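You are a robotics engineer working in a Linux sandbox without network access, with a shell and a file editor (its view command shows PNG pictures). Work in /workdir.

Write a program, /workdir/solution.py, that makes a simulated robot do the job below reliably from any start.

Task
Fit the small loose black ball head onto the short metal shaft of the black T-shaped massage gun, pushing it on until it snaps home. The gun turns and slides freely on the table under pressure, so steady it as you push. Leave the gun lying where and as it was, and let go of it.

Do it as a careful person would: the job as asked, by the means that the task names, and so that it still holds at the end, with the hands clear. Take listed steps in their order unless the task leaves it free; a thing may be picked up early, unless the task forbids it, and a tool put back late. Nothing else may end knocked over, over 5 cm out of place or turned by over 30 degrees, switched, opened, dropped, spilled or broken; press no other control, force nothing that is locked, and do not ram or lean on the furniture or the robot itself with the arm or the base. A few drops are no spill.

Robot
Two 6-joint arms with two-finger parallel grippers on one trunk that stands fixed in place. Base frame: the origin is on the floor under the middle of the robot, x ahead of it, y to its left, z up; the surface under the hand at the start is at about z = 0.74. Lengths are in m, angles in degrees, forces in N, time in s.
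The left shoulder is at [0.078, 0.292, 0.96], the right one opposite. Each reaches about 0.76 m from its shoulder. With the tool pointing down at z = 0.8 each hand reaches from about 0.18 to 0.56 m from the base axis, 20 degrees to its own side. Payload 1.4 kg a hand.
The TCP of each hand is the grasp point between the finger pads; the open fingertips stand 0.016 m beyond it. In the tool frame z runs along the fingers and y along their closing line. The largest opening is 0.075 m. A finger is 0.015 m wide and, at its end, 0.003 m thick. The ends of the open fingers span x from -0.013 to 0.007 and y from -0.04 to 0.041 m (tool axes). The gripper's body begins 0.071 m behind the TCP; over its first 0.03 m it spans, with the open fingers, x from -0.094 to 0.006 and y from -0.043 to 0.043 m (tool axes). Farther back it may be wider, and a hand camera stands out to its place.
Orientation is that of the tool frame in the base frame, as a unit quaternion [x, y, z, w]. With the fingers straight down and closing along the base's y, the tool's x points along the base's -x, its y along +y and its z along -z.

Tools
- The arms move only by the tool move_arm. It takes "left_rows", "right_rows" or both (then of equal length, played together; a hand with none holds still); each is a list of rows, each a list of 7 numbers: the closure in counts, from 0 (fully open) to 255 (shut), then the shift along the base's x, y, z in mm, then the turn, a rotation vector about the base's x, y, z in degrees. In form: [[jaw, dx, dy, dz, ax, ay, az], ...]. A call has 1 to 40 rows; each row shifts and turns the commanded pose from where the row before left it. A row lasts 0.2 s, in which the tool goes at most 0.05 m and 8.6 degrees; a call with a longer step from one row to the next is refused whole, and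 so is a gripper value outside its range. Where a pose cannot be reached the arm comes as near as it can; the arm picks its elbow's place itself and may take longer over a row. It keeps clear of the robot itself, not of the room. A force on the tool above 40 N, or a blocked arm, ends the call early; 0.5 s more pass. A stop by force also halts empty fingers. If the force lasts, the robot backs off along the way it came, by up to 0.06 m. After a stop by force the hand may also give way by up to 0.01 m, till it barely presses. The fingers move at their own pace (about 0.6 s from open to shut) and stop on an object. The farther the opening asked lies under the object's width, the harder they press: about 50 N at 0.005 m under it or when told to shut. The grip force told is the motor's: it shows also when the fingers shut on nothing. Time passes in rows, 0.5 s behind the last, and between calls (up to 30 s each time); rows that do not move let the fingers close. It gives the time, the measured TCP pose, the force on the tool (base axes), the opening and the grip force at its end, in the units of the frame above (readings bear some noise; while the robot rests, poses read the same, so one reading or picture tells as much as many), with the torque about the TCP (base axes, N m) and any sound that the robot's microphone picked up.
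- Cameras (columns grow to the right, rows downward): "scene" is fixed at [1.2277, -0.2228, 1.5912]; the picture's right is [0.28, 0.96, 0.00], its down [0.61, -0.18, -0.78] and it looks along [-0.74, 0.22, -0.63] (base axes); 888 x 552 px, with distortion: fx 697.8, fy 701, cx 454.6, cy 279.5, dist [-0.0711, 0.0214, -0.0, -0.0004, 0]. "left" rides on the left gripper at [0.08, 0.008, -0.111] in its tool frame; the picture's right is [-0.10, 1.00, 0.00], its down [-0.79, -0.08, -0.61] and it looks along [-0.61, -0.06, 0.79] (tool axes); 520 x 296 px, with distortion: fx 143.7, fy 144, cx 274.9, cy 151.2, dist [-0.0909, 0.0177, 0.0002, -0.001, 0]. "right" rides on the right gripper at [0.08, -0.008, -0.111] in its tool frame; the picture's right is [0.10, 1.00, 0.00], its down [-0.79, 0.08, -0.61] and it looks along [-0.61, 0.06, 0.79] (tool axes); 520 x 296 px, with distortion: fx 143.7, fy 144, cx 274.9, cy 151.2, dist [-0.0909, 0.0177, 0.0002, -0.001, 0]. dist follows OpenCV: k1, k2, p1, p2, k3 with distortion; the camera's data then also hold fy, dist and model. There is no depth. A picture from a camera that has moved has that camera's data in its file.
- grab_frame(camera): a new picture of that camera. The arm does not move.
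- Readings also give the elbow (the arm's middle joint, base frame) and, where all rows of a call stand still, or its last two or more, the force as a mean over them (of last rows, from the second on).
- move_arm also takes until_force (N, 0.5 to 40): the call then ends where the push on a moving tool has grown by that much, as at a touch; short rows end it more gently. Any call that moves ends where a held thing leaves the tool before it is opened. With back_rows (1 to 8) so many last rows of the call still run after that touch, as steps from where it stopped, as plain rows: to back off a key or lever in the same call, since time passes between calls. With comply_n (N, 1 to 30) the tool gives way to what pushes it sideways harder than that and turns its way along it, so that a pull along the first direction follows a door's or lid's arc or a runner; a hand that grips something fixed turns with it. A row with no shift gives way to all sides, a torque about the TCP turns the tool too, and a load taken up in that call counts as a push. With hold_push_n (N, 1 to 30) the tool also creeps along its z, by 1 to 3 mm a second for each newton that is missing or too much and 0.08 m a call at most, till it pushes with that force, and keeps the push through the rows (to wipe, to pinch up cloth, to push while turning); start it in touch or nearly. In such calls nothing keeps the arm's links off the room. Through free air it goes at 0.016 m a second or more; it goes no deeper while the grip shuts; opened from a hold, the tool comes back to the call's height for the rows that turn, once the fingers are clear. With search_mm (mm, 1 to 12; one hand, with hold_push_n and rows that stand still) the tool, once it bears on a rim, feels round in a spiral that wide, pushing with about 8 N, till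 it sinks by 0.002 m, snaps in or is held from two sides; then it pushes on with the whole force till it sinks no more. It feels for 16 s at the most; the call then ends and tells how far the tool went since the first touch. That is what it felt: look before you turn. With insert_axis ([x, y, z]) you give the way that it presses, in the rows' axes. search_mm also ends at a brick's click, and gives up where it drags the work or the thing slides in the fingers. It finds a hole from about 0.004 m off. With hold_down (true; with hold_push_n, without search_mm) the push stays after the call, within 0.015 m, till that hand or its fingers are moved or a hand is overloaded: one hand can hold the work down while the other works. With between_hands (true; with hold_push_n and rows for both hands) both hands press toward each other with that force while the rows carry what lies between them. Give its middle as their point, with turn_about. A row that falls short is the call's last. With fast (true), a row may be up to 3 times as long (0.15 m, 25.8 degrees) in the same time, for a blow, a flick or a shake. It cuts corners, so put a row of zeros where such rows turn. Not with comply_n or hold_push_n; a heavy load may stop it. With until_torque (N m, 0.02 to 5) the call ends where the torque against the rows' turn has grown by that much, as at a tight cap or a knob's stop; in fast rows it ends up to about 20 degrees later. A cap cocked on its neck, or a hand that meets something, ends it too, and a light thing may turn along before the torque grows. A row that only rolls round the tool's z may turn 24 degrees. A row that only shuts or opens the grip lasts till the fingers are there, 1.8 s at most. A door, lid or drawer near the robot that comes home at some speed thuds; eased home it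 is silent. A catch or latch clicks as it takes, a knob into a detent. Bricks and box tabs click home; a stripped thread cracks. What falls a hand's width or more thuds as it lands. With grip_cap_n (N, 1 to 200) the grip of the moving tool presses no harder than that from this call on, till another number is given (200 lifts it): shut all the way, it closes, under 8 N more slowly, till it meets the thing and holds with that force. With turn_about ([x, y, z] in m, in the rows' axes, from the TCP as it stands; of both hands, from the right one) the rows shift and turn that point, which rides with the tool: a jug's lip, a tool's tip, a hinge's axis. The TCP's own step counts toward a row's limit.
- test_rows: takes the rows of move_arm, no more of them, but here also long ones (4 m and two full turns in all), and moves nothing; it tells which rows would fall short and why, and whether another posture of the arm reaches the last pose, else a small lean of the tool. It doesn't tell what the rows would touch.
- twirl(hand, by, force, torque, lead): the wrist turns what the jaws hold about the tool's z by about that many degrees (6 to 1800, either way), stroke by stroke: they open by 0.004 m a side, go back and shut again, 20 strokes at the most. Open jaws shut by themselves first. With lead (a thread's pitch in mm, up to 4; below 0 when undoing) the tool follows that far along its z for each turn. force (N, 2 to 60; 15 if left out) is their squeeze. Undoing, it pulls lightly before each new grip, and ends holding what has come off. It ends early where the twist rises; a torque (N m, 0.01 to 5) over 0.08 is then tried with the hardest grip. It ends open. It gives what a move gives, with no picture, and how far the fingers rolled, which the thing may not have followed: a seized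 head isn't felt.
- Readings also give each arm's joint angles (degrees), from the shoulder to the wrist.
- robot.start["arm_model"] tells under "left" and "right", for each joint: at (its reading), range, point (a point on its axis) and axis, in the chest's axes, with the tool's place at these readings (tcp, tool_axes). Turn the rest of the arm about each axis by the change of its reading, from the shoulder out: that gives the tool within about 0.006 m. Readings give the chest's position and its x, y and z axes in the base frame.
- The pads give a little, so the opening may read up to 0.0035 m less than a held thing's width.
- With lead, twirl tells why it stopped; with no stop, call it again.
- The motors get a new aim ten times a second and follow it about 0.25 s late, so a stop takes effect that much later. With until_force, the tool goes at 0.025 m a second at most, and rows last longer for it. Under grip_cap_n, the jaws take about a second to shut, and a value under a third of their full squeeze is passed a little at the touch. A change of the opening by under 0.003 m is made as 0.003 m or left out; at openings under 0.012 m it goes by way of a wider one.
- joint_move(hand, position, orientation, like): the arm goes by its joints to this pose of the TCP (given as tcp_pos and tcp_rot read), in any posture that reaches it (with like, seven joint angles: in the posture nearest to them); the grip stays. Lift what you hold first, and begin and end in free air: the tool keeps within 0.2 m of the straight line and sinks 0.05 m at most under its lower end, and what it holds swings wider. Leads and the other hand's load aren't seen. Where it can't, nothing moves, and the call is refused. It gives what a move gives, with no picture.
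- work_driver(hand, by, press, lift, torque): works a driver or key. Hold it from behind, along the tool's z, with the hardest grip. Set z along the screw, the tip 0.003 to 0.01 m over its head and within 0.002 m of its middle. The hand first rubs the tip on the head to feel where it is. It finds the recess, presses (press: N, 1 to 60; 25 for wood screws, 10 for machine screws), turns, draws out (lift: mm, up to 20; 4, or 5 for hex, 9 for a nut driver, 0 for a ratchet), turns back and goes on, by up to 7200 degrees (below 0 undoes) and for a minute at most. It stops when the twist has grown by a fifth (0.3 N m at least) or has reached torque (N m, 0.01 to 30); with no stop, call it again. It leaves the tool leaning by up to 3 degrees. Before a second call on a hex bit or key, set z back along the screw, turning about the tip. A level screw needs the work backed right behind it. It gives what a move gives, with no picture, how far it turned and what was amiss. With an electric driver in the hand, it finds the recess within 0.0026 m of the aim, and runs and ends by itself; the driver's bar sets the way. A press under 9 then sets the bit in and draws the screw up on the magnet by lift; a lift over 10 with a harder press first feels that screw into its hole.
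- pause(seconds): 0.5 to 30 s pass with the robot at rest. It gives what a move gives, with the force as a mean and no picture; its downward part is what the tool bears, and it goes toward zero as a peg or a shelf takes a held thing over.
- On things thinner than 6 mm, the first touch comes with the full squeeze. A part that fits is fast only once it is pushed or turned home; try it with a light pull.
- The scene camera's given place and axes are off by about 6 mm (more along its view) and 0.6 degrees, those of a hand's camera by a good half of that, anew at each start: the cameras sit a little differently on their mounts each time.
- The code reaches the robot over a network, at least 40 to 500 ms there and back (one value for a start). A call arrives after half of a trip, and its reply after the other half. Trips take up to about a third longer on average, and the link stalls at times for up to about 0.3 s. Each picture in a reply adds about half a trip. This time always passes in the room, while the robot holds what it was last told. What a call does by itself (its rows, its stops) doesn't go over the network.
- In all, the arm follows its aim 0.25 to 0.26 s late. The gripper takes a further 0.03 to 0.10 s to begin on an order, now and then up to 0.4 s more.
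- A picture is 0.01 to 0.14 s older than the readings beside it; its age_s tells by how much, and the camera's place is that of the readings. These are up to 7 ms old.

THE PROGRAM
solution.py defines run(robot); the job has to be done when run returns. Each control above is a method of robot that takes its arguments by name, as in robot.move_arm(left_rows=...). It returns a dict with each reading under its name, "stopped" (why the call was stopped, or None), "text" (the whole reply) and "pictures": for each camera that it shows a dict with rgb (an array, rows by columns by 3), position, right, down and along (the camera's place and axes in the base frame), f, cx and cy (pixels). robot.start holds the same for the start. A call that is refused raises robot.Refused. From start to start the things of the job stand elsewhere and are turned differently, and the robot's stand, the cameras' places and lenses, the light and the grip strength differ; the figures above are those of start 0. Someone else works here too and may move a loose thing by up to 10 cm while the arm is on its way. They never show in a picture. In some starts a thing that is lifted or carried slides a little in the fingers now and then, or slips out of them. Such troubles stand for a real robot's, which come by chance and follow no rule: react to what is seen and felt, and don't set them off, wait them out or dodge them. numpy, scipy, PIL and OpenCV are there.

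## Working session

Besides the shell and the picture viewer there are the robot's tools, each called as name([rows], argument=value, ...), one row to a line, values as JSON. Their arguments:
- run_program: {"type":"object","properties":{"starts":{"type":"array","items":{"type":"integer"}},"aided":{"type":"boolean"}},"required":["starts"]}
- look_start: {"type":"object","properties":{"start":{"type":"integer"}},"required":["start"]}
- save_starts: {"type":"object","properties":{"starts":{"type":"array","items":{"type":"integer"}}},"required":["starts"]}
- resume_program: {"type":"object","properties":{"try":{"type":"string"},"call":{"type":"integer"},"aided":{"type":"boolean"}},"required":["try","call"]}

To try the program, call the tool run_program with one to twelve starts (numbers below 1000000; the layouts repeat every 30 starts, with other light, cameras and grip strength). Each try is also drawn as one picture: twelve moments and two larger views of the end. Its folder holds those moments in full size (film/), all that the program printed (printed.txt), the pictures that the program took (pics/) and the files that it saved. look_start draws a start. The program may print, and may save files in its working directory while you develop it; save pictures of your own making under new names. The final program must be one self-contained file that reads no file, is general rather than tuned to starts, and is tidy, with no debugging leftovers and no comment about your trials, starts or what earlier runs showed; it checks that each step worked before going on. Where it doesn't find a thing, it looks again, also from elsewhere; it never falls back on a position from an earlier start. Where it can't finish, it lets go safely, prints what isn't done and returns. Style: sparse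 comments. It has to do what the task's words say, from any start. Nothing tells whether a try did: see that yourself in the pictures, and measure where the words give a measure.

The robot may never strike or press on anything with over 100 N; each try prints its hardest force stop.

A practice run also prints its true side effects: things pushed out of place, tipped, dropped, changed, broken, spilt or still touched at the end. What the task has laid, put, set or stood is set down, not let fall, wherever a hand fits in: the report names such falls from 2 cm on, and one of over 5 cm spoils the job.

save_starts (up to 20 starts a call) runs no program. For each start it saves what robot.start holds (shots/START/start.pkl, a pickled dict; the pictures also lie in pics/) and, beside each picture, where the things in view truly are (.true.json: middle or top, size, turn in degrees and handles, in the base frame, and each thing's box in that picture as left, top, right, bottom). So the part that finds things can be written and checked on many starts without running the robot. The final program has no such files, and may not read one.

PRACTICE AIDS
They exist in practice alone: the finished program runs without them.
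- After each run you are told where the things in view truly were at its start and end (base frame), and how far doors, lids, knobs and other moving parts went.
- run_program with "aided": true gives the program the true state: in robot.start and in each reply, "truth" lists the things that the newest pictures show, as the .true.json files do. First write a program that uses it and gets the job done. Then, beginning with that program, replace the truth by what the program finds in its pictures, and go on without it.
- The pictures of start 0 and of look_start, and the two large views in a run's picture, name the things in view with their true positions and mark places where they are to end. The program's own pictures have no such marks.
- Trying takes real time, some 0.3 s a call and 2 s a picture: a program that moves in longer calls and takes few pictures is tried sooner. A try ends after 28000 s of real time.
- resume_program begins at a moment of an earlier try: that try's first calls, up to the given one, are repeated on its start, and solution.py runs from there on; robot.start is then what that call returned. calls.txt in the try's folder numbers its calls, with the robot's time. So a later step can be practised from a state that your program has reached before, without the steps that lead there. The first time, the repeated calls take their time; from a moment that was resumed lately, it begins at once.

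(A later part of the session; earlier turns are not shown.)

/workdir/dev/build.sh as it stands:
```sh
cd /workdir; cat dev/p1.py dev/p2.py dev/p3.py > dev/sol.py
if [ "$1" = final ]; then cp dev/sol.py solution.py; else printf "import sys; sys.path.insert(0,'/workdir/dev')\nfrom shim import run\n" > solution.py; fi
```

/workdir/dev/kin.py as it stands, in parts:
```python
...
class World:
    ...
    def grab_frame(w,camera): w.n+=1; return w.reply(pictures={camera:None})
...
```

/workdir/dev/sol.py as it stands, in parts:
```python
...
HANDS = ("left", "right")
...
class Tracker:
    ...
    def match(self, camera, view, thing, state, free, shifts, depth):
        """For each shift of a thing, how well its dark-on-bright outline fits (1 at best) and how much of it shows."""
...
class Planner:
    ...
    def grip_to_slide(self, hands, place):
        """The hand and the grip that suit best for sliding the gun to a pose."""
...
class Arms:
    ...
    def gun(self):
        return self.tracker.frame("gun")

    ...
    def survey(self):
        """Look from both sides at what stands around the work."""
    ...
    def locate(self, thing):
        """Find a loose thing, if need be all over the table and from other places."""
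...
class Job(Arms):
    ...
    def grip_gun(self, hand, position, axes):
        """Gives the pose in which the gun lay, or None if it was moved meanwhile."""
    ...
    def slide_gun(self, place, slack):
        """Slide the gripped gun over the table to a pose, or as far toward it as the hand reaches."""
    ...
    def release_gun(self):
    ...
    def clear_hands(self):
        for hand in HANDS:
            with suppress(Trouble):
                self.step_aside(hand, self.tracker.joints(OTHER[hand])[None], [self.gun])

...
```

run_program(starts=[153,155,157], aided=true)

```text
start 153: the program ran to its end; ended at 91 s after 69 calls; force stops 0; side effects: none; picture: runs/068_start153/film.png
truly, at the start (base frame, m): massage gun middle [0.487, 0.027, 0.76], turned -95.0 degrees; ball head middle [0.42, -0.11, 0.755], turned -90.0 degrees; flask cup middle [0.608, -0.365, 0.972], turned -70.0 degrees; mate cup middle [0.608, -0.267, 0.788], turned -90.0 degrees; vacuum flask middle [0.608, -0.365, 0.857], turned -70.0 degrees; phone middle [0.697, -0.12, 0.79], turned -130.0 degrees; flat side panel middle [0.665, 0.219, 0.74], its own corners [[0.559, 0.277, 0.74], [0.557, 0.165, 0.74], [0.772, 0.161, 0.74], [0.774, 0.273, 0.74]], 100% lying open; pen middle [0.6, -0.46, 0.745], turned -30.0 degrees
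truly, at the end (base frame, m): massage gun middle [0.486, 0.027, 0.76], turned -95.0 degrees; ball head middle [0.527, -0.051, 0.761], turned -95.0 degrees; flat side panel middle [0.665, 0.219, 0.74], its own corners [[0.559, 0.277, 0.74], [0.557, 0.165, 0.74], [0.772, 0.161, 0.74], [0.774, 0.273, 0.74]], 100% lying open; phone middle [0.697, -0.12, 0.79], turned -130.0 degrees; mate cup middle [0.608, -0.267, 0.788], turned -90.0 degrees; flat side panel middle [0.726, 0.211, 0.741], its own corners [[0.622, 0.273, 0.741], [0.615, 0.162, 0.741], [0.83, 0.148, 0.74], [0.837, 0.26, 0.74]], 100% lying open; carton lid middle [0.783, -0.188, 0.795], turned to -0.0 degrees (shut 0.0, open 170.0); loose steel tube middle [0.779, 0.003, 0.745], turned -90.0 degrees; loose steel tube middle [0.791, -0.022, 0.745], turned -92.0 degrees; vacuum flask middle [0.608, -0.365, 0.857], turned -70.0 degrees; green carton middle [0.783, -0.188, 0.767], turned -130.0 degrees; flask cup middle [0.608, -0.365, 0.972], turned -70.0 degrees; loose steel tube middle [0.82, -0.01, 0.745], turned -92.0 degrees; loose steel tube middle [0.825, -0.042, 0.745], turned -92.0 degrees; black case middle [0.745, -0.366, 0.767], turned -130.0 degrees; instruction leaflet middle [0.846, -0.286, 0.794], its own corners [[0.881, -0.159, 0.804], [0.728, -0.344, 0.806], [0.813, -0.413, 0.8], [0.963, -0.228, 0.779]], 100% lying open
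truly, parts that move: carton lid turns from 0 (shut) to 170 (open) degrees: -0 at the start, -0 to -0 on the way, -0 at the end

start 155: the program ran to its end; ended at 81 s after 70 calls; force stops 0; side effects: none; picture: runs/068_start155/film.png
truly, at the start (base frame, m): massage gun middle [0.403, 0.117, 0.76], turned 59.0 degrees; ball head middle [0.42, -0.11, 0.755], turned -90.0 degrees; mate cup middle [0.608, -0.267, 0.788], turned -90.0 degrees; flat side panel middle [0.665, 0.219, 0.74], its own corners [[0.558, 0.277, 0.74], [0.557, 0.165, 0.74], [0.771, 0.161, 0.74], [0.773, 0.273, 0.74]], 100% lying open; flask cup middle [0.608, -0.365, 0.972], turned -70.0 degrees; vacuum flask middle [0.608, -0.365, 0.857], turned -70.0 degrees; phone middle [0.697, -0.12, 0.79], turned -130.0 degrees; inner tier steel tube middle [0.617, 0.502, 0.951], turned -164.0 degrees; panel sleeve middle [0.616, 0.506, 0.951], turned -164.0 degrees; inner tier side panel middle [0.616, 0.506, 0.85], its own corners [[0.6, 0.56, 0.758], [0.632, 0.452, 0.758], [0.632, 0.452, 0.942], [0.6, 0.56, 0.942]], 5% lying open; flat side panel middle [0.726, 0.211, 0.741], its own corners [[0.622, 0.273, 0.741], [0.615, 0.162, 0.741], [0.83, 0.149, 0.74], [0.837, 0.26, 0.74]], 100% lying open
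truly, at the end (base frame, m): massage gun middle [0.403, 0.117, 0.76], turned 59.0 degrees; ball head middle [0.401, 0.206, 0.761], turned -92.0 degrees; flat side panel middle [0.665, 0.219, 0.74], its own corners [[0.558, 0.277, 0.74], [0.557, 0.165, 0.74], [0.771, 0.161, 0.74], [0.773, 0.273, 0.74]], 100% lying open; inner tier side panel middle [0.616, 0.506, 0.85], its own corners [[0.6, 0.56, 0.758], [0.632, 0.452, 0.758], [0.632, 0.452, 0.942], [0.6, 0.56, 0.942]], 5% lying open; inner tier steel tube middle [0.617, 0.502, 0.748], turned -164.0 degrees; panel sleeve middle [0.616, 0.506, 0.748], turned -164.0 degrees; inner tier steel tube middle [0.617, 0.502, 0.951], turned -164.0 degrees; panel sleeve middle [0.616, 0.506, 0.951], turned -164.0 degrees; flat side panel middle [0.726, 0.211, 0.741], its own corners [[0.622, 0.273, 0.741], [0.615, 0.162, 0.741], [0.83, 0.149, 0.74], [0.837, 0.26, 0.74]], 100% lying open; phone middle [0.697, -0.12, 0.79], turned -130.0 degrees; mate cup middle [0.608, -0.267, 0.788], turned -90.0 degrees; middle tier side panel middle [0.568, 0.671, 0.85], its own corners [[0.552, 0.725, 0.758], [0.584, 0.617, 0.758], [0.584, 0.617, 0.942], [0.552, 0.725, 0.942]], 6% lying open
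truly, parts that move: carton lid turns from 0 (shut) to 170 (open) degrees: -0 at the start, -0 to -0 on the way, -0 at the end

start 157: the program ran to its end; ended at 139 s after 85 calls; force stops 0; side effects: none; picture: runs/068_start157/film.png
truly, at the start (base frame, m): massage gun middle [0.358, 0.146, 0.76], turned 167.0 degrees; ball head middle [0.42, -0.06, 0.755], turned -90.0 degrees; mate cup middle [0.608, -0.217, 0.788], turned -90.0 degrees; flask cup middle [0.608, -0.315, 0.972], turned -70.0 degrees; panel sleeve middle [0.616, 0.556, 0.951], turned -164.0 degrees; vacuum flask middle [0.608, -0.315, 0.857], turned -70.0 degrees; flat side panel middle [0.665, 0.269, 0.74], its own corners [[0.559, 0.327, 0.74], [0.557, 0.215, 0.74], [0.772, 0.211, 0.74], [0.774, 0.323, 0.74]], 100% lying open
truly, at the end (base frame, m): massage gun middle [0.382, 0.059, 0.76], turned 171.0 degrees; ball head middle [0.301, 0.025, 0.761], turned -70.0 degrees; flat side panel middle [0.665, 0.269, 0.74], its own corners [[0.559, 0.327, 0.74], [0.557, 0.215, 0.74], [0.772, 0.211, 0.74], [0.774, 0.323, 0.74]], 100% lying open; phone middle [0.697, -0.07, 0.79], turned -130.0 degrees; flat side panel middle [0.726, 0.261, 0.741], its own corners [[0.622, 0.323, 0.741], [0.615, 0.212, 0.741], [0.83, 0.198, 0.74], [0.837, 0.31, 0.74]], 100% lying open; mate cup middle [0.608, -0.217, 0.788], turned -90.0 degrees; loose steel tube middle [0.779, 0.053, 0.745], turned -90.0 degrees; loose steel tube middle [0.791, 0.028, 0.745], turned -92.0 degrees; loose steel tube middle [0.82, 0.04, 0.745], turned -92.0 degrees; loose steel tube middle [0.825, 0.008, 0.745], turned -92.0 degrees
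truly, parts that move: carton lid turns from 0 (shut) to 170 (open) degrees: -0 at the start, -0 to -0 on the way, -0 at the end
```

```bash
cd /workdir/runs; python - <<'EOF'
import re,ast
L=open('068_start157/log.txt').read().splitlines()
G=eval([l for l in L if l.startswith('GUNS')][0][5:])
prev=None
for g in G:
    if prev and abs(g[1]-prev[1])+abs(g[2]-prev[2])>0.003:
        print(g,[l[:110] for l in L if re.match(rf'\s+{g[0]} ',l)])
    prev=g
EOF
cat 067_start153/calls.txt | awk '{printf "%s:%s:%s ", $1,$2,substr($4,1,1)}'; echo; ls 067_start153/pics/*.png | xargs -n1 basename | sed 's/.png//' | tr '\n' ' '
```

```text
(34, 0.376, 0.068, 170.0, 0.782) ['   34  63.2 move l13 p[ 368.7  135.2  830.2] F[-1.2  0.9  2.3] g75.1 true[-180.4  174.    47. ] t3 ']
(36, 0.379, 0.055, 170.0, 0.782) ['   36  65.5 move l1 p[ 368.6  135.2  830.1] F[-0.9  0.9  1.6] g75.1 true[-175.2  161.7   47. ] t3 ']
(49, 0.419, 0.065, 169.0, 0.784) ['   49  85.7 move l7 p[ 431.6   56.3  768.4] F[-5.   1.5  1.3] g36.6 true[-164.9  234.5   80. ] t3 ']
(73, 0.39, 0.062, 171.0, 0.783) ['   73 123.5 move l7 p[ 401.4   51.4  768. ] F[ 5.3 -0.8  1.7] g36.6 true[ 27.5   0.1   0. ] t1 ']
(76, 0.382, 0.059, 171.0, 0.783) ['   76 126.9 move l2 p[ 392.5   48.1  768.2] F[ 1.2  1.7  3. ] g36.6 true[28.7 -0.7  0. ] t1 ']
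1:5.7:m 2:7.6:m 3:7.9:g 4:8.6:g 5:9.2:g 6:10.1:g 7:10.6:g 8:14.8:m 9:15.3:g 10:17.9:m 11:18.3:g 12:20.6:m 13:20.9:g 14:22.4:m 15:24.1:m 16:25.8:m 17:26.2:g 18:27.5:m 19:29.1:m 20:29.4:g 21:31.0:m 22:32.8:m 23:33.1:g 24:34.0:g 25:38.3:m 26:38.6:g 27:40.7:m 28:41.0:g 29:43.3:m 30:44.9:m 31:45.3:g 32:46.8:m 33:48.6:m 34:50.2:m 35:50.6:g 36:51.2:g 37:53.2:m 38:53.6:g 39:56.3:m 40:56.7:g 41:57.3:g 42:57.9:g 43:60.2:m 44:60.5:g 45:62.8:m 46:64.5:m 47:64.9:g 48:65.6:g 49:66.2:g 50:68.1:m 51:69.8:m 52:71.4:m 53:73.1:m 54:74.7:m 55:75.1:g 56:75.7:g 57:77.6:m 58:79.3:m 59:80.9:m 60:82.6:m 61:84.2:m 62:84.5:g 63:85.1:g 64:87.2:m 65:88.9:m 66:89.2:g 67:89.9:g 68:91.8:m 69:92.1:g 70:92.7:g 71:95.0:m 72:95.3:g 73:96.0:g 74:98.5:m 75:98.8:g 76:99.5:g 77:101.6:m 78:101.9:g 79:102.5:g 80:104.9:m 81:105.2:g 82:105.8:g 83:107.4:m 84:107.7:g 85:108.3:g 86:110.3:m 87:111.9:m 88:112.3:g 89:113.0:g 90:113.5:g 91:115.1:m 92:117.1:m 93:117.5:g 94:118.1:g 95:120.4:m 96:120.7:g 97:121.4:g 98:123.9:m 99:124.2:g 100:124.9:g 101:127.2:m 102:127.5:g 103:128.1:g 104:130.7:m 105:131.0:g 106:131.6:g 107:134.1:m 108:134.4:g 109:135.0:g 110:136.9:m 111:138.6:m 112:140.3:m 113:141.9:m 114:143.6:m 115:145.2:m 116:145.6:g 117:146.2:g 118:146.8:g 119:148.7:m 120:150.4:m 121:152.0:m 122:153.7:m 123:155.4:m 124:155.7:g 125:156.4:g 126:157.0:g 127:159.0:m 128:160.6:m 129:162.2:m 130:163.9:m 131:165.5:m 132:165.8:g 133:166.6:g 134:167.2:g 135:169.5:m 136:171.1:m 137:172.9:m 138:174.5:m 139:174.8:g 140:175.6:g 141:176.4:g 142:178.6:m 143:180.2:m 144:181.9:m 145:183.5:m 146:185.1:m 147:185.5:g 148:186.2:g 149:188.1:m 150:188.4:g 151:189.1:g 152:191.0:m 153:192.6:m 154:194.3:m 155:195.9:m 156:197.6:m 157:197.9:g 158:198.5:g 159:200.5:m 160:202.1:m 161:203.7:m 162:206.2:m 163:207.8:m 164:208.1:g 165:208.9:g 166:210.9:m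 167:212.5:m 168:214.2:m 169:215.8:m 170:217.5:m 171:217.8:g 172:218.5:g 173:220.7:m 174:221.0:g 175:221.6:g 176:223.6:m 177:225.5:m 178:227.1:m 179:227.4:g 180:228.1:g 181:228.8:g 182:231.0:m 183:232.7:m 184:233.1:g 185:233.8:g 186:234.3:g 187:236.3:m 188:238.0:m 189:238.3:g 190:238.9:g 191:240.8:m 192:242.1:m 193:243.7:m 194:244.1:g 195:244.6:g 196:246.5:m 197:247.9:m 198:248.2:g 199:248.8:g 200:250.4:m 201:251.7:m 202:252.0:g 203:252.6:g 204:254.1:m 205:255.9:m 206:257.6:m 207:258.0:g 208:258.6:g 209:259.2:g 210:259.9:g 
000_left 000_right 000_scene 004_left 005_right 006_scene 007_scene 008_scene 010_right 013_right 015_right 020_right 023_right 027_right 028_scene 030_left 033_left 036_left 041_left 042_scene 044_left 047_right 048_left 049_scene 051_right 055_right 056_left 057_scene 064_right 065_left 073_right 074_left 077_right 079_left 081_right 082_left 085_right 086_left 088_right 089_left 092_right 093_left 095_right 096_left 099_left 100_right 103_right 104_left 105_right 109_right 110_left 113_right 114_left 116_right 117_left 120_right 121_left 123_right 124_left 127_right 128_left 136_right 137_left 138_scene 145_right 146_left 147_scene 154_right 155_left 156_scene 161_right 162_left 163_scene 169_right 170_left 173_right 174_left 181_right 182_left 188_right 190_left 196_right 197_left 200_right 201_left 205_right 206_left 207_scene 210_right 211_left 212_scene 215_right 216_left 220_left 221_right 225_left 226_scene 229_left 230_scene 234_scene 235_left 236_right 237_scene 
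```

```bash
cd /workdir/runs; cat ../dev/probe.py; python - <<'EOF'
from PIL import Image, ImageDraw
n=['073_right','085_right','095_right','100_right','105_right','109_right','113_right','116_right','120_right','123_right','127_right','136_right','145_right','161_right','173_right','188_right','200_right','205_right','210_right','215_right']
W,H=320,320
im=Image.new('RGB',(5*W,4*H))
for i,f in enumerate(n):
    p=Image.open(f'067_start153/pics/{f}.png').crop((205,60,345,200)).resize((W,H),Image.BICUBIC).point(lambda v:min(255,int(255*(v/255)**0.6))); ImageDraw.Draw(p).text((4,4),f,fill='yellow')
    im.paste(p,(i%5*W,i//5*H))
im.save('/workdir/dev/s153.png')
EOF
```

```text
import pickle
def run(robot):
    s=robot.start; r=robot.pause(seconds=0.5); T=[]
    for c in('scene','left','right'): T+=robot.grab_frame(camera=c)['truth']
    pickle.dump((s,r,T),open('probe.pkl','wb'))
    print({t['name']:(t['centre'],t['tilt'],t['yaw']) for t in T if t['name'] in('ball head','massage gun')},s.get('stopped'),[k for k in s if 'reach' in k])
    import numpy as np
    D={t['name']:t for t in T}; g,b=D['massage gun'],D['ball head']; a=np.radians(g['yaw']); G=np.array([[np.cos(a),-np.sin(a),0],[np.sin(a),np.cos(a),0],[0,0,1]])
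    print('rel',((np.array(b['centre'])-g['centre'])@G-[.046,.047,.001]).round(4)*1000)
```

View /workdir/dev/s153.png

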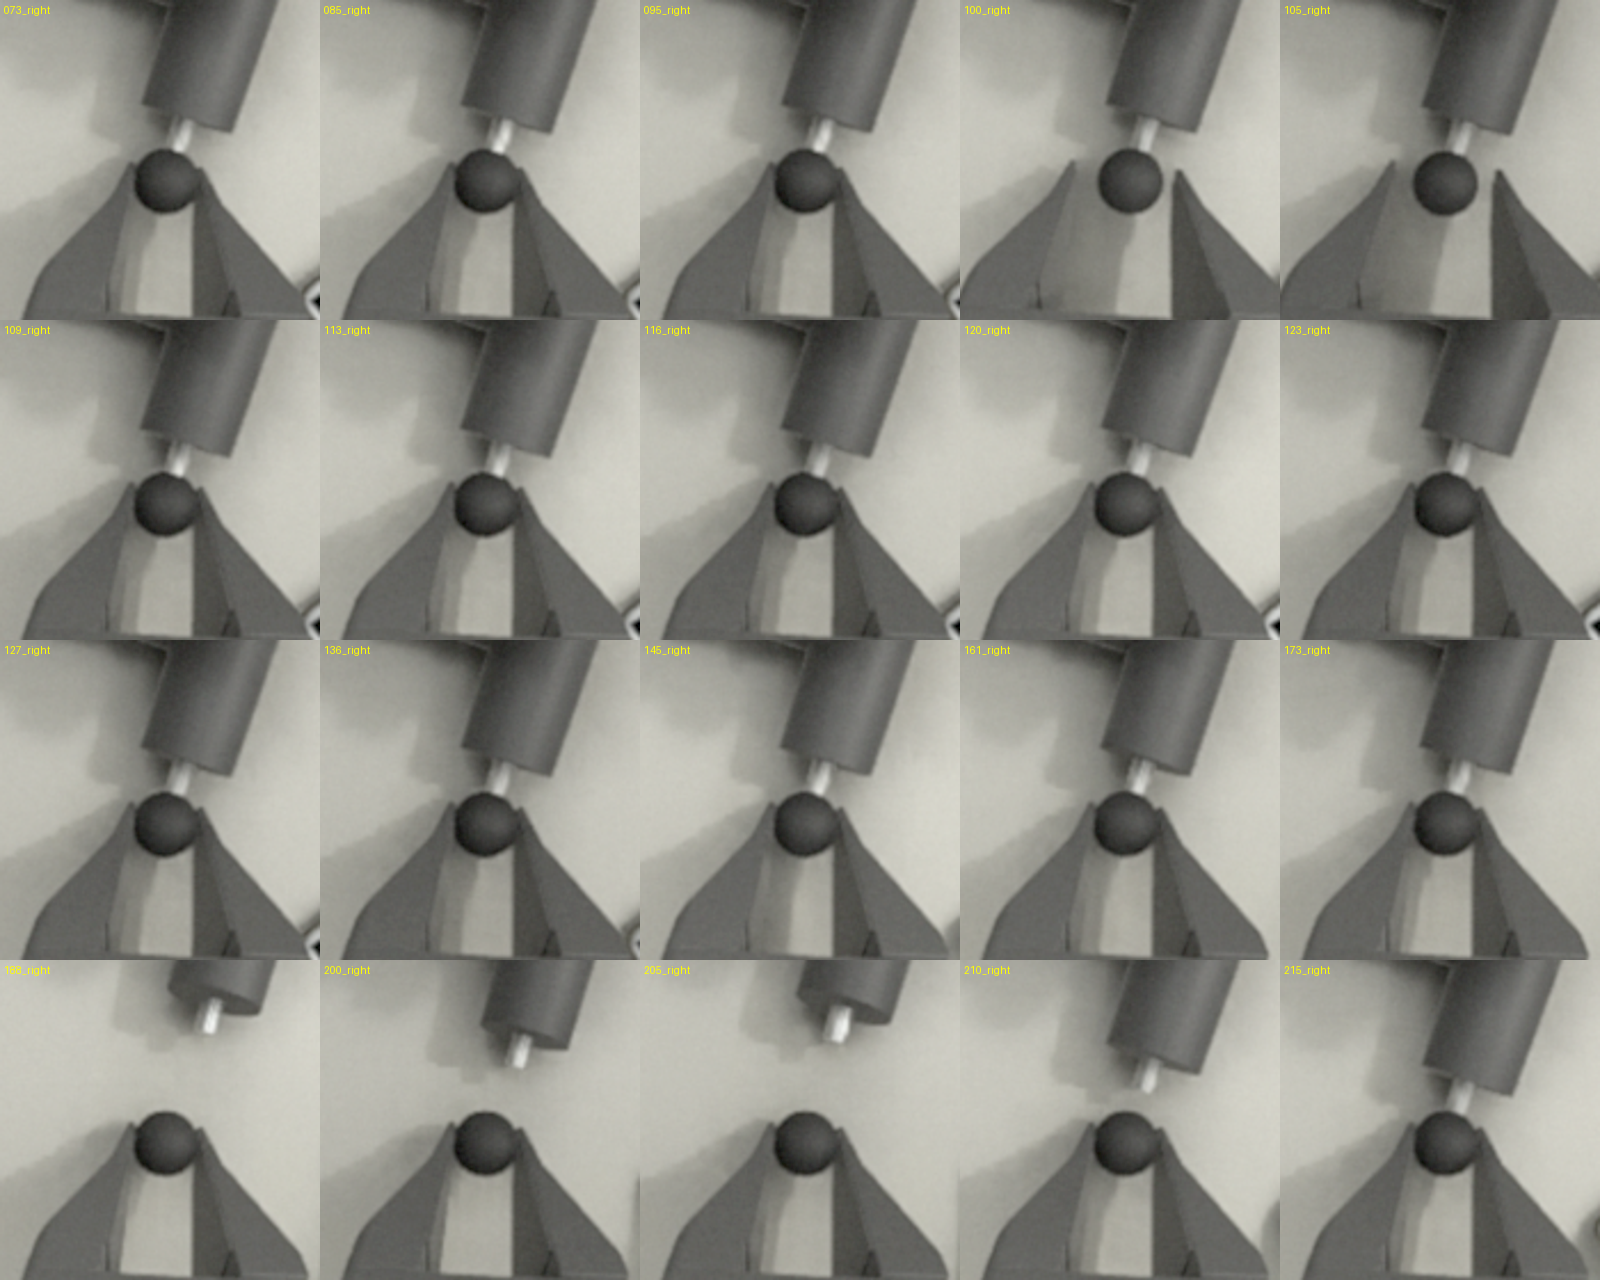

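```bash
cd /workdir; cat > solution.py <<'EOF'
import numpy as np
def run(robot):
    s=robot.start; r=robot.pause(seconds=0.5); T=[]
    for c in('scene','left','right'): T+=robot.grab_frame(camera=c)['truth']
    D={t['name']:t for t in T}; g,b=D['massage gun'],D['ball head']; a=np.radians(g['yaw']); G=np.array([[np.cos(a),-np.sin(a),0],[np.sin(a),np.cos(a),0],[0,0,1]])
    print('gun',g['centre'],g['tilt'],g['yaw'],g['foot_top_z'],'ball',b['centre'],b['tilt'],b['yaw'])
    print('rel',((np.array(b['centre'])-g['centre'])@G-[.046,.047,.001]).round(4)*1000)
    for h in('left','right'): print(h,r[h+'_tcp_pos'],r[h+'_tcp_rot'],'F',(np.array(r.get(h+'_mean force',r[h+'_wrist_force']))@G).round(1),'T',(np.array(r[h+'_ft_torque'])@G).round(2),r[h+'_finger_gap'],r[h+'_grasp_force'])
    print(s.get('heard'),s.get('stopped'))
EOF
```

```text
(no output)
```

resume_program(try="067_start153", call=107, aided=true)

```text
start 153: the program ran to its end; ended at 137 s after 4 calls; force stops 0; side effects: gun head is still touched; massage gun is still touched; picture: runs/069_start153/film.png
truly, at the start (base frame, m): massage gun middle [0.487, 0.027, 0.76], turned -95.0 degrees; ball head middle [0.42, -0.11, 0.755], turned -90.0 degrees; flask cup middle [0.608, -0.365, 0.972], turned -70.0 degrees; mate cup middle [0.608, -0.267, 0.788], turned -90.0 degrees; vacuum flask middle [0.608, -0.365, 0.857], turned -70.0 degrees; phone middle [0.697, -0.12, 0.79], turned -130.0 degrees; flat side panel middle [0.665, 0.219, 0.74], its own corners [[0.559, 0.277, 0.74], [0.557, 0.165, 0.74], [0.772, 0.161, 0.74], [0.774, 0.273, 0.74]], 100% lying open; pen middle [0.6, -0.46, 0.745], turned -30.0 degrees
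truly, at the end (base frame, m): massage gun middle [0.487, 0.027, 0.76], turned -95.0 degrees; ball head middle [0.527, -0.052, 0.761], turned -94.0 degrees; phone middle [0.697, -0.12, 0.79], turned -130.0 degrees; flat side panel middle [0.665, 0.219, 0.74], its own corners [[0.559, 0.277, 0.74], [0.557, 0.165, 0.74], [0.772, 0.161, 0.74], [0.774, 0.273, 0.74]], 100% lying open; mate cup middle [0.608, -0.267, 0.788], turned -90.0 degrees; flat side panel middle [0.726, 0.211, 0.741], its own corners [[0.622, 0.273, 0.741], [0.615, 0.162, 0.741], [0.83, 0.148, 0.74], [0.837, 0.26, 0.74]], 100% lying open; loose steel tube middle [0.779, 0.003, 0.745], turned -90.0 degrees; loose steel tube middle [0.791, -0.022, 0.745], turned -92.0 degrees; green carton middle [0.783, -0.188, 0.767], turned -130.0 degrees; carton lid middle [0.783, -0.188, 0.795], turned to -0.0 degrees (shut 0.0, open 170.0); loose steel tube middle [0.82, -0.01, 0.745], turned -92.0 degrees; loose steel tube middle [0.825, -0.042, 0.745], turned -92.0 degrees; vacuum flask middle [0.608, -0.365, 0.857], turned -70.0 degrees; black case middle [0.745, -0.366, 0.767], turned -130.0 degrees; flask cup middle [0.608, -0.365, 0.972], turned -70.0 degrees; instruction leaflet middle [0.846, -0.286, 0.794], its own corners [[0.881, -0.159, 0.804], [0.728, -0.344, 0.806], [0.813, -0.413, 0.8], [0.963, -0.228, 0.779]], 100% lying open
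truly, parts that move: carton lid turns from 0 (shut) to 170 (open) degrees: -0 at the start, -0 to -0 on the way, -0 at the end
gun [0.487, 0.027, 0.76] 1 -95.0 [0.738, 0.782] ball [0.527, -0.052, 0.761] 1 -94.0
rel [29.2 -0.3  0. ]
left [0.5413, 0.0618, 0.7697] [0.741, 0.607, -0.18, 0.226] F [-1.3 -2.2  1.1] T [ 0.01 -0.17 -0.04] 0.0414 52.6
right [0.5228, -0.0447, 0.7703] [0.616, 0.76, 0.175, -0.111] F [ 3.9 -5.9  3.3] T [0.02 0.17 0.05] 0.0282 53.5
None stopped in row 6 (right hand): the arm was blocked; the commanded pose is now the measured one
```

resume_program(try="067_start153", call=104, aided=true)

```text
start 153: the program ran to its end; ended at 134 s after 4 calls; force stops 0; side effects: gun head is still touched; massage gun is still touched; picture: runs/070_start153/film.png
truly, at the start (base frame, m): massage gun middle [0.487, 0.027, 0.76], turned -95.0 degrees; ball head middle [0.42, -0.11, 0.755], turned -90.0 degrees; flask cup middle [0.608, -0.365, 0.972], turned -70.0 degrees; mate cup middle [0.608, -0.267, 0.788], turned -90.0 degrees; vacuum flask middle [0.608, -0.365, 0.857], turned -70.0 degrees; phone middle [0.697, -0.12, 0.79], turned -130.0 degrees; flat side panel middle [0.665, 0.219, 0.74], its own corners [[0.559, 0.277, 0.74], [0.557, 0.165, 0.74], [0.772, 0.161, 0.74], [0.774, 0.273, 0.74]], 100% lying open; pen middle [0.6, -0.46, 0.745], turned -30.0 degrees
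truly, at the end (base frame, m): massage gun middle [0.487, 0.027, 0.76], turned -95.0 degrees; ball head middle [0.527, -0.052, 0.761], turned -94.0 degrees; phone middle [0.697, -0.12, 0.79], turned -130.0 degrees; flat side panel middle [0.665, 0.219, 0.74], its own corners [[0.559, 0.277, 0.74], [0.557, 0.165, 0.74], [0.772, 0.161, 0.74], [0.774, 0.273, 0.74]], 100% lying open; mate cup middle [0.608, -0.267, 0.788], turned -90.0 degrees; flat side panel middle [0.726, 0.211, 0.741], its own corners [[0.622, 0.273, 0.741], [0.615, 0.162, 0.741], [0.83, 0.148, 0.74], [0.837, 0.26, 0.74]], 100% lying open; loose steel tube middle [0.779, 0.003, 0.745], turned -90.0 degrees; loose steel tube middle [0.791, -0.022, 0.745], turned -92.0 degrees; green carton middle [0.783, -0.188, 0.767], turned -130.0 degrees; carton lid middle [0.783, -0.188, 0.795], turned to -0.0 degrees (shut 0.0, open 170.0); loose steel tube middle [0.82, -0.01, 0.745], turned -92.0 degrees; loose steel tube middle [0.825, -0.042, 0.745], turned -92.0 degrees; vacuum flask middle [0.608, -0.365, 0.857], turned -70.0 degrees; black case middle [0.745, -0.366, 0.767], turned -130.0 degrees; flask cup middle [0.608, -0.365, 0.972], turned -70.0 degrees; instruction leaflet middle [0.846, -0.286, 0.794], its own corners [[0.881, -0.159, 0.804], [0.728, -0.344, 0.806], [0.813, -0.413, 0.8], [0.963, -0.228, 0.779]], 100% lying open
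truly, parts that move: carton lid turns from 0 (shut) to 170 (open) degrees: -0 at the start, -0 to -0 on the way, -0 at the end
gun [0.487, 0.027, 0.76] 1 -95.0 [0.737, 0.782] ball [0.527, -0.052, 0.761] 1 -94.0
rel [29.2 -0.3  0. ]
left [0.5389, 0.0608, 0.7658] [0.74, 0.608, -0.182, 0.222] F [-3.5 -1.6 14.5] T [-0.03 -0.01  0.01] 0.0414 52.7
right [0.5169, -0.0448, 0.762] [0.618, 0.763, 0.156, -0.108] F [ 3.9  1.3 25.5] T [-0.06  0.    0.06] 0.0282 53.5
None None
```

```bash
cd /workdir/runs; for d in 066_start* 065_start* 068_start*; do echo "$d: $(awk '/^# press/{p=$3" "$4; getline n; if (n ~ /snap/) printf "[%s SNAP] ", p; else if (n ~ /blocked/) printf "[%s BLOCK] ", p; else printf "[%s] ", p}' $d/log.txt)"; done | cut -c1-250
```

```text
066_start139: [0 0] 
066_start140: [0 0] 
066_start142: [0 0] 
066_start143: [0 0] 
066_start144: [0 0] 
066_start145: [0 0] 
066_start146: [0 0] 
066_start147: [0 0] 
066_start148: [0 0] 
066_start149: [0 0] 
066_start150: [0 0] 
066_start193: [3 0] [3 5] [-6 0] [0 5] [0 0] [4 5] [7 11] [7 17 SNAP] [0 0] 
065_start135: [0 0] 
065_start138: [3 0] [3 5] [-6 0] [0 5] [0 0] [4 5] [7 11] [7 17 SNAP] [0 0] 
065_start160: [3 0] [3 5] [-6 0] [0 5] [0 0] [4 5] [7 11] [7 17 SNAP] [0 0] 
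065_start163: [3 0] [3 5] [-6 0] [0 5] [0 0] [4 5] [7 11] [7 17] [7 22 SNAP] [0 0] 
068_start153: [0 0] 
068_start155: [0 0] 
068_start157: [0 0] 
```

```bash
cd /workdir; cat > solution.py <<'EOF'
import sys; sys.path.insert(0,'/workdir/dev')
from sol import *
def run(robot):
    job=Job(robot); job.survey()
    for _ in range(4):
        job.locate('gun')
        place=job.gun[0]+np.array([0,0.09,0]),job.gun[1]
        if job.grip_gun(*job.planner.grip_to_slide(HANDS,place)):
            job.slide_gun(place,0.01); job.release_gun(); job.clear_hands(); return
EOF
```

```text
(no output)
```

run_program(starts=[164], aided=true)

```text
start 164: the program ran to its end; ended at 39 s after 26 calls; force stops 0; side effects: massage gun was pushed out of place; picture: runs/071_start164/film.png
truly, at the start (base frame, m): massage gun middle [0.369, 0.115, 0.76], turned -62.0 degrees; ball head middle [0.42, -0.06, 0.755], turned -90.0 degrees; mate cup middle [0.608, -0.217, 0.788], turned -90.0 degrees; flask cup middle [0.608, -0.315, 0.972], turned -70.0 degrees; vacuum flask middle [0.608, -0.315, 0.857], turned -70.0 degrees; phone middle [0.697, -0.07, 0.79], turned -130.0 degrees; inner tier steel tube middle [0.617, 0.552, 0.951], turned -164.0 degrees; panel sleeve middle [0.616, 0.556, 0.951], turned -164.0 degrees
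truly, at the end (base frame, m): massage gun middle [0.369, 0.199, 0.76], turned -62.0 degrees; flask cup middle [0.608, -0.315, 0.972], turned -70.0 degrees; flat side panel middle [0.665, 0.269, 0.74], its own corners [[0.558, 0.327, 0.74], [0.557, 0.215, 0.74], [0.771, 0.211, 0.74], [0.773, 0.323, 0.74]], 100% lying open; vacuum flask middle [0.608, -0.315, 0.857], turned -70.0 degrees; inner tier side panel middle [0.616, 0.556, 0.85], its own corners [[0.6, 0.61, 0.758], [0.632, 0.502, 0.758], [0.632, 0.502, 0.942], [0.6, 0.61, 0.942]], 5% lying open; inner tier steel tube middle [0.617, 0.552, 0.951], turned -164.0 degrees; inner tier steel tube middle [0.617, 0.552, 0.748], turned -164.0 degrees; panel sleeve middle [0.616, 0.556, 0.951], turned -164.0 degrees; panel sleeve middle [0.616, 0.556, 0.748], turned -164.0 degrees; mate cup middle [0.608, -0.217, 0.788], turned -90.0 degrees; flat side panel middle [0.726, 0.261, 0.741], its own corners [[0.622, 0.323, 0.741], [0.615, 0.212, 0.741], [0.83, 0.199, 0.74], [0.837, 0.31, 0.74]], 100% lying open; ball head middle [0.42, -0.06, 0.755], turned -90.0 degrees; pen middle [0.6, -0.41, 0.745], turned -30.0 degrees; parts tray middle [0.52, -0.57, 0.757], turned -10.0 degrees; middle tier side panel middle [0.568, 0.721, 0.85], its own corners [[0.552, 0.775, 0.758], [0.584, 0.667, 0.758], [0.584, 0.667, 0.942], [0.552, 0.775, 0.942]], 6% lying open
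```

```bash
cd /workdir; bash dev/build.sh final; cmp solution.py dev/old067/solution.py && echo same
```

```text
same
```

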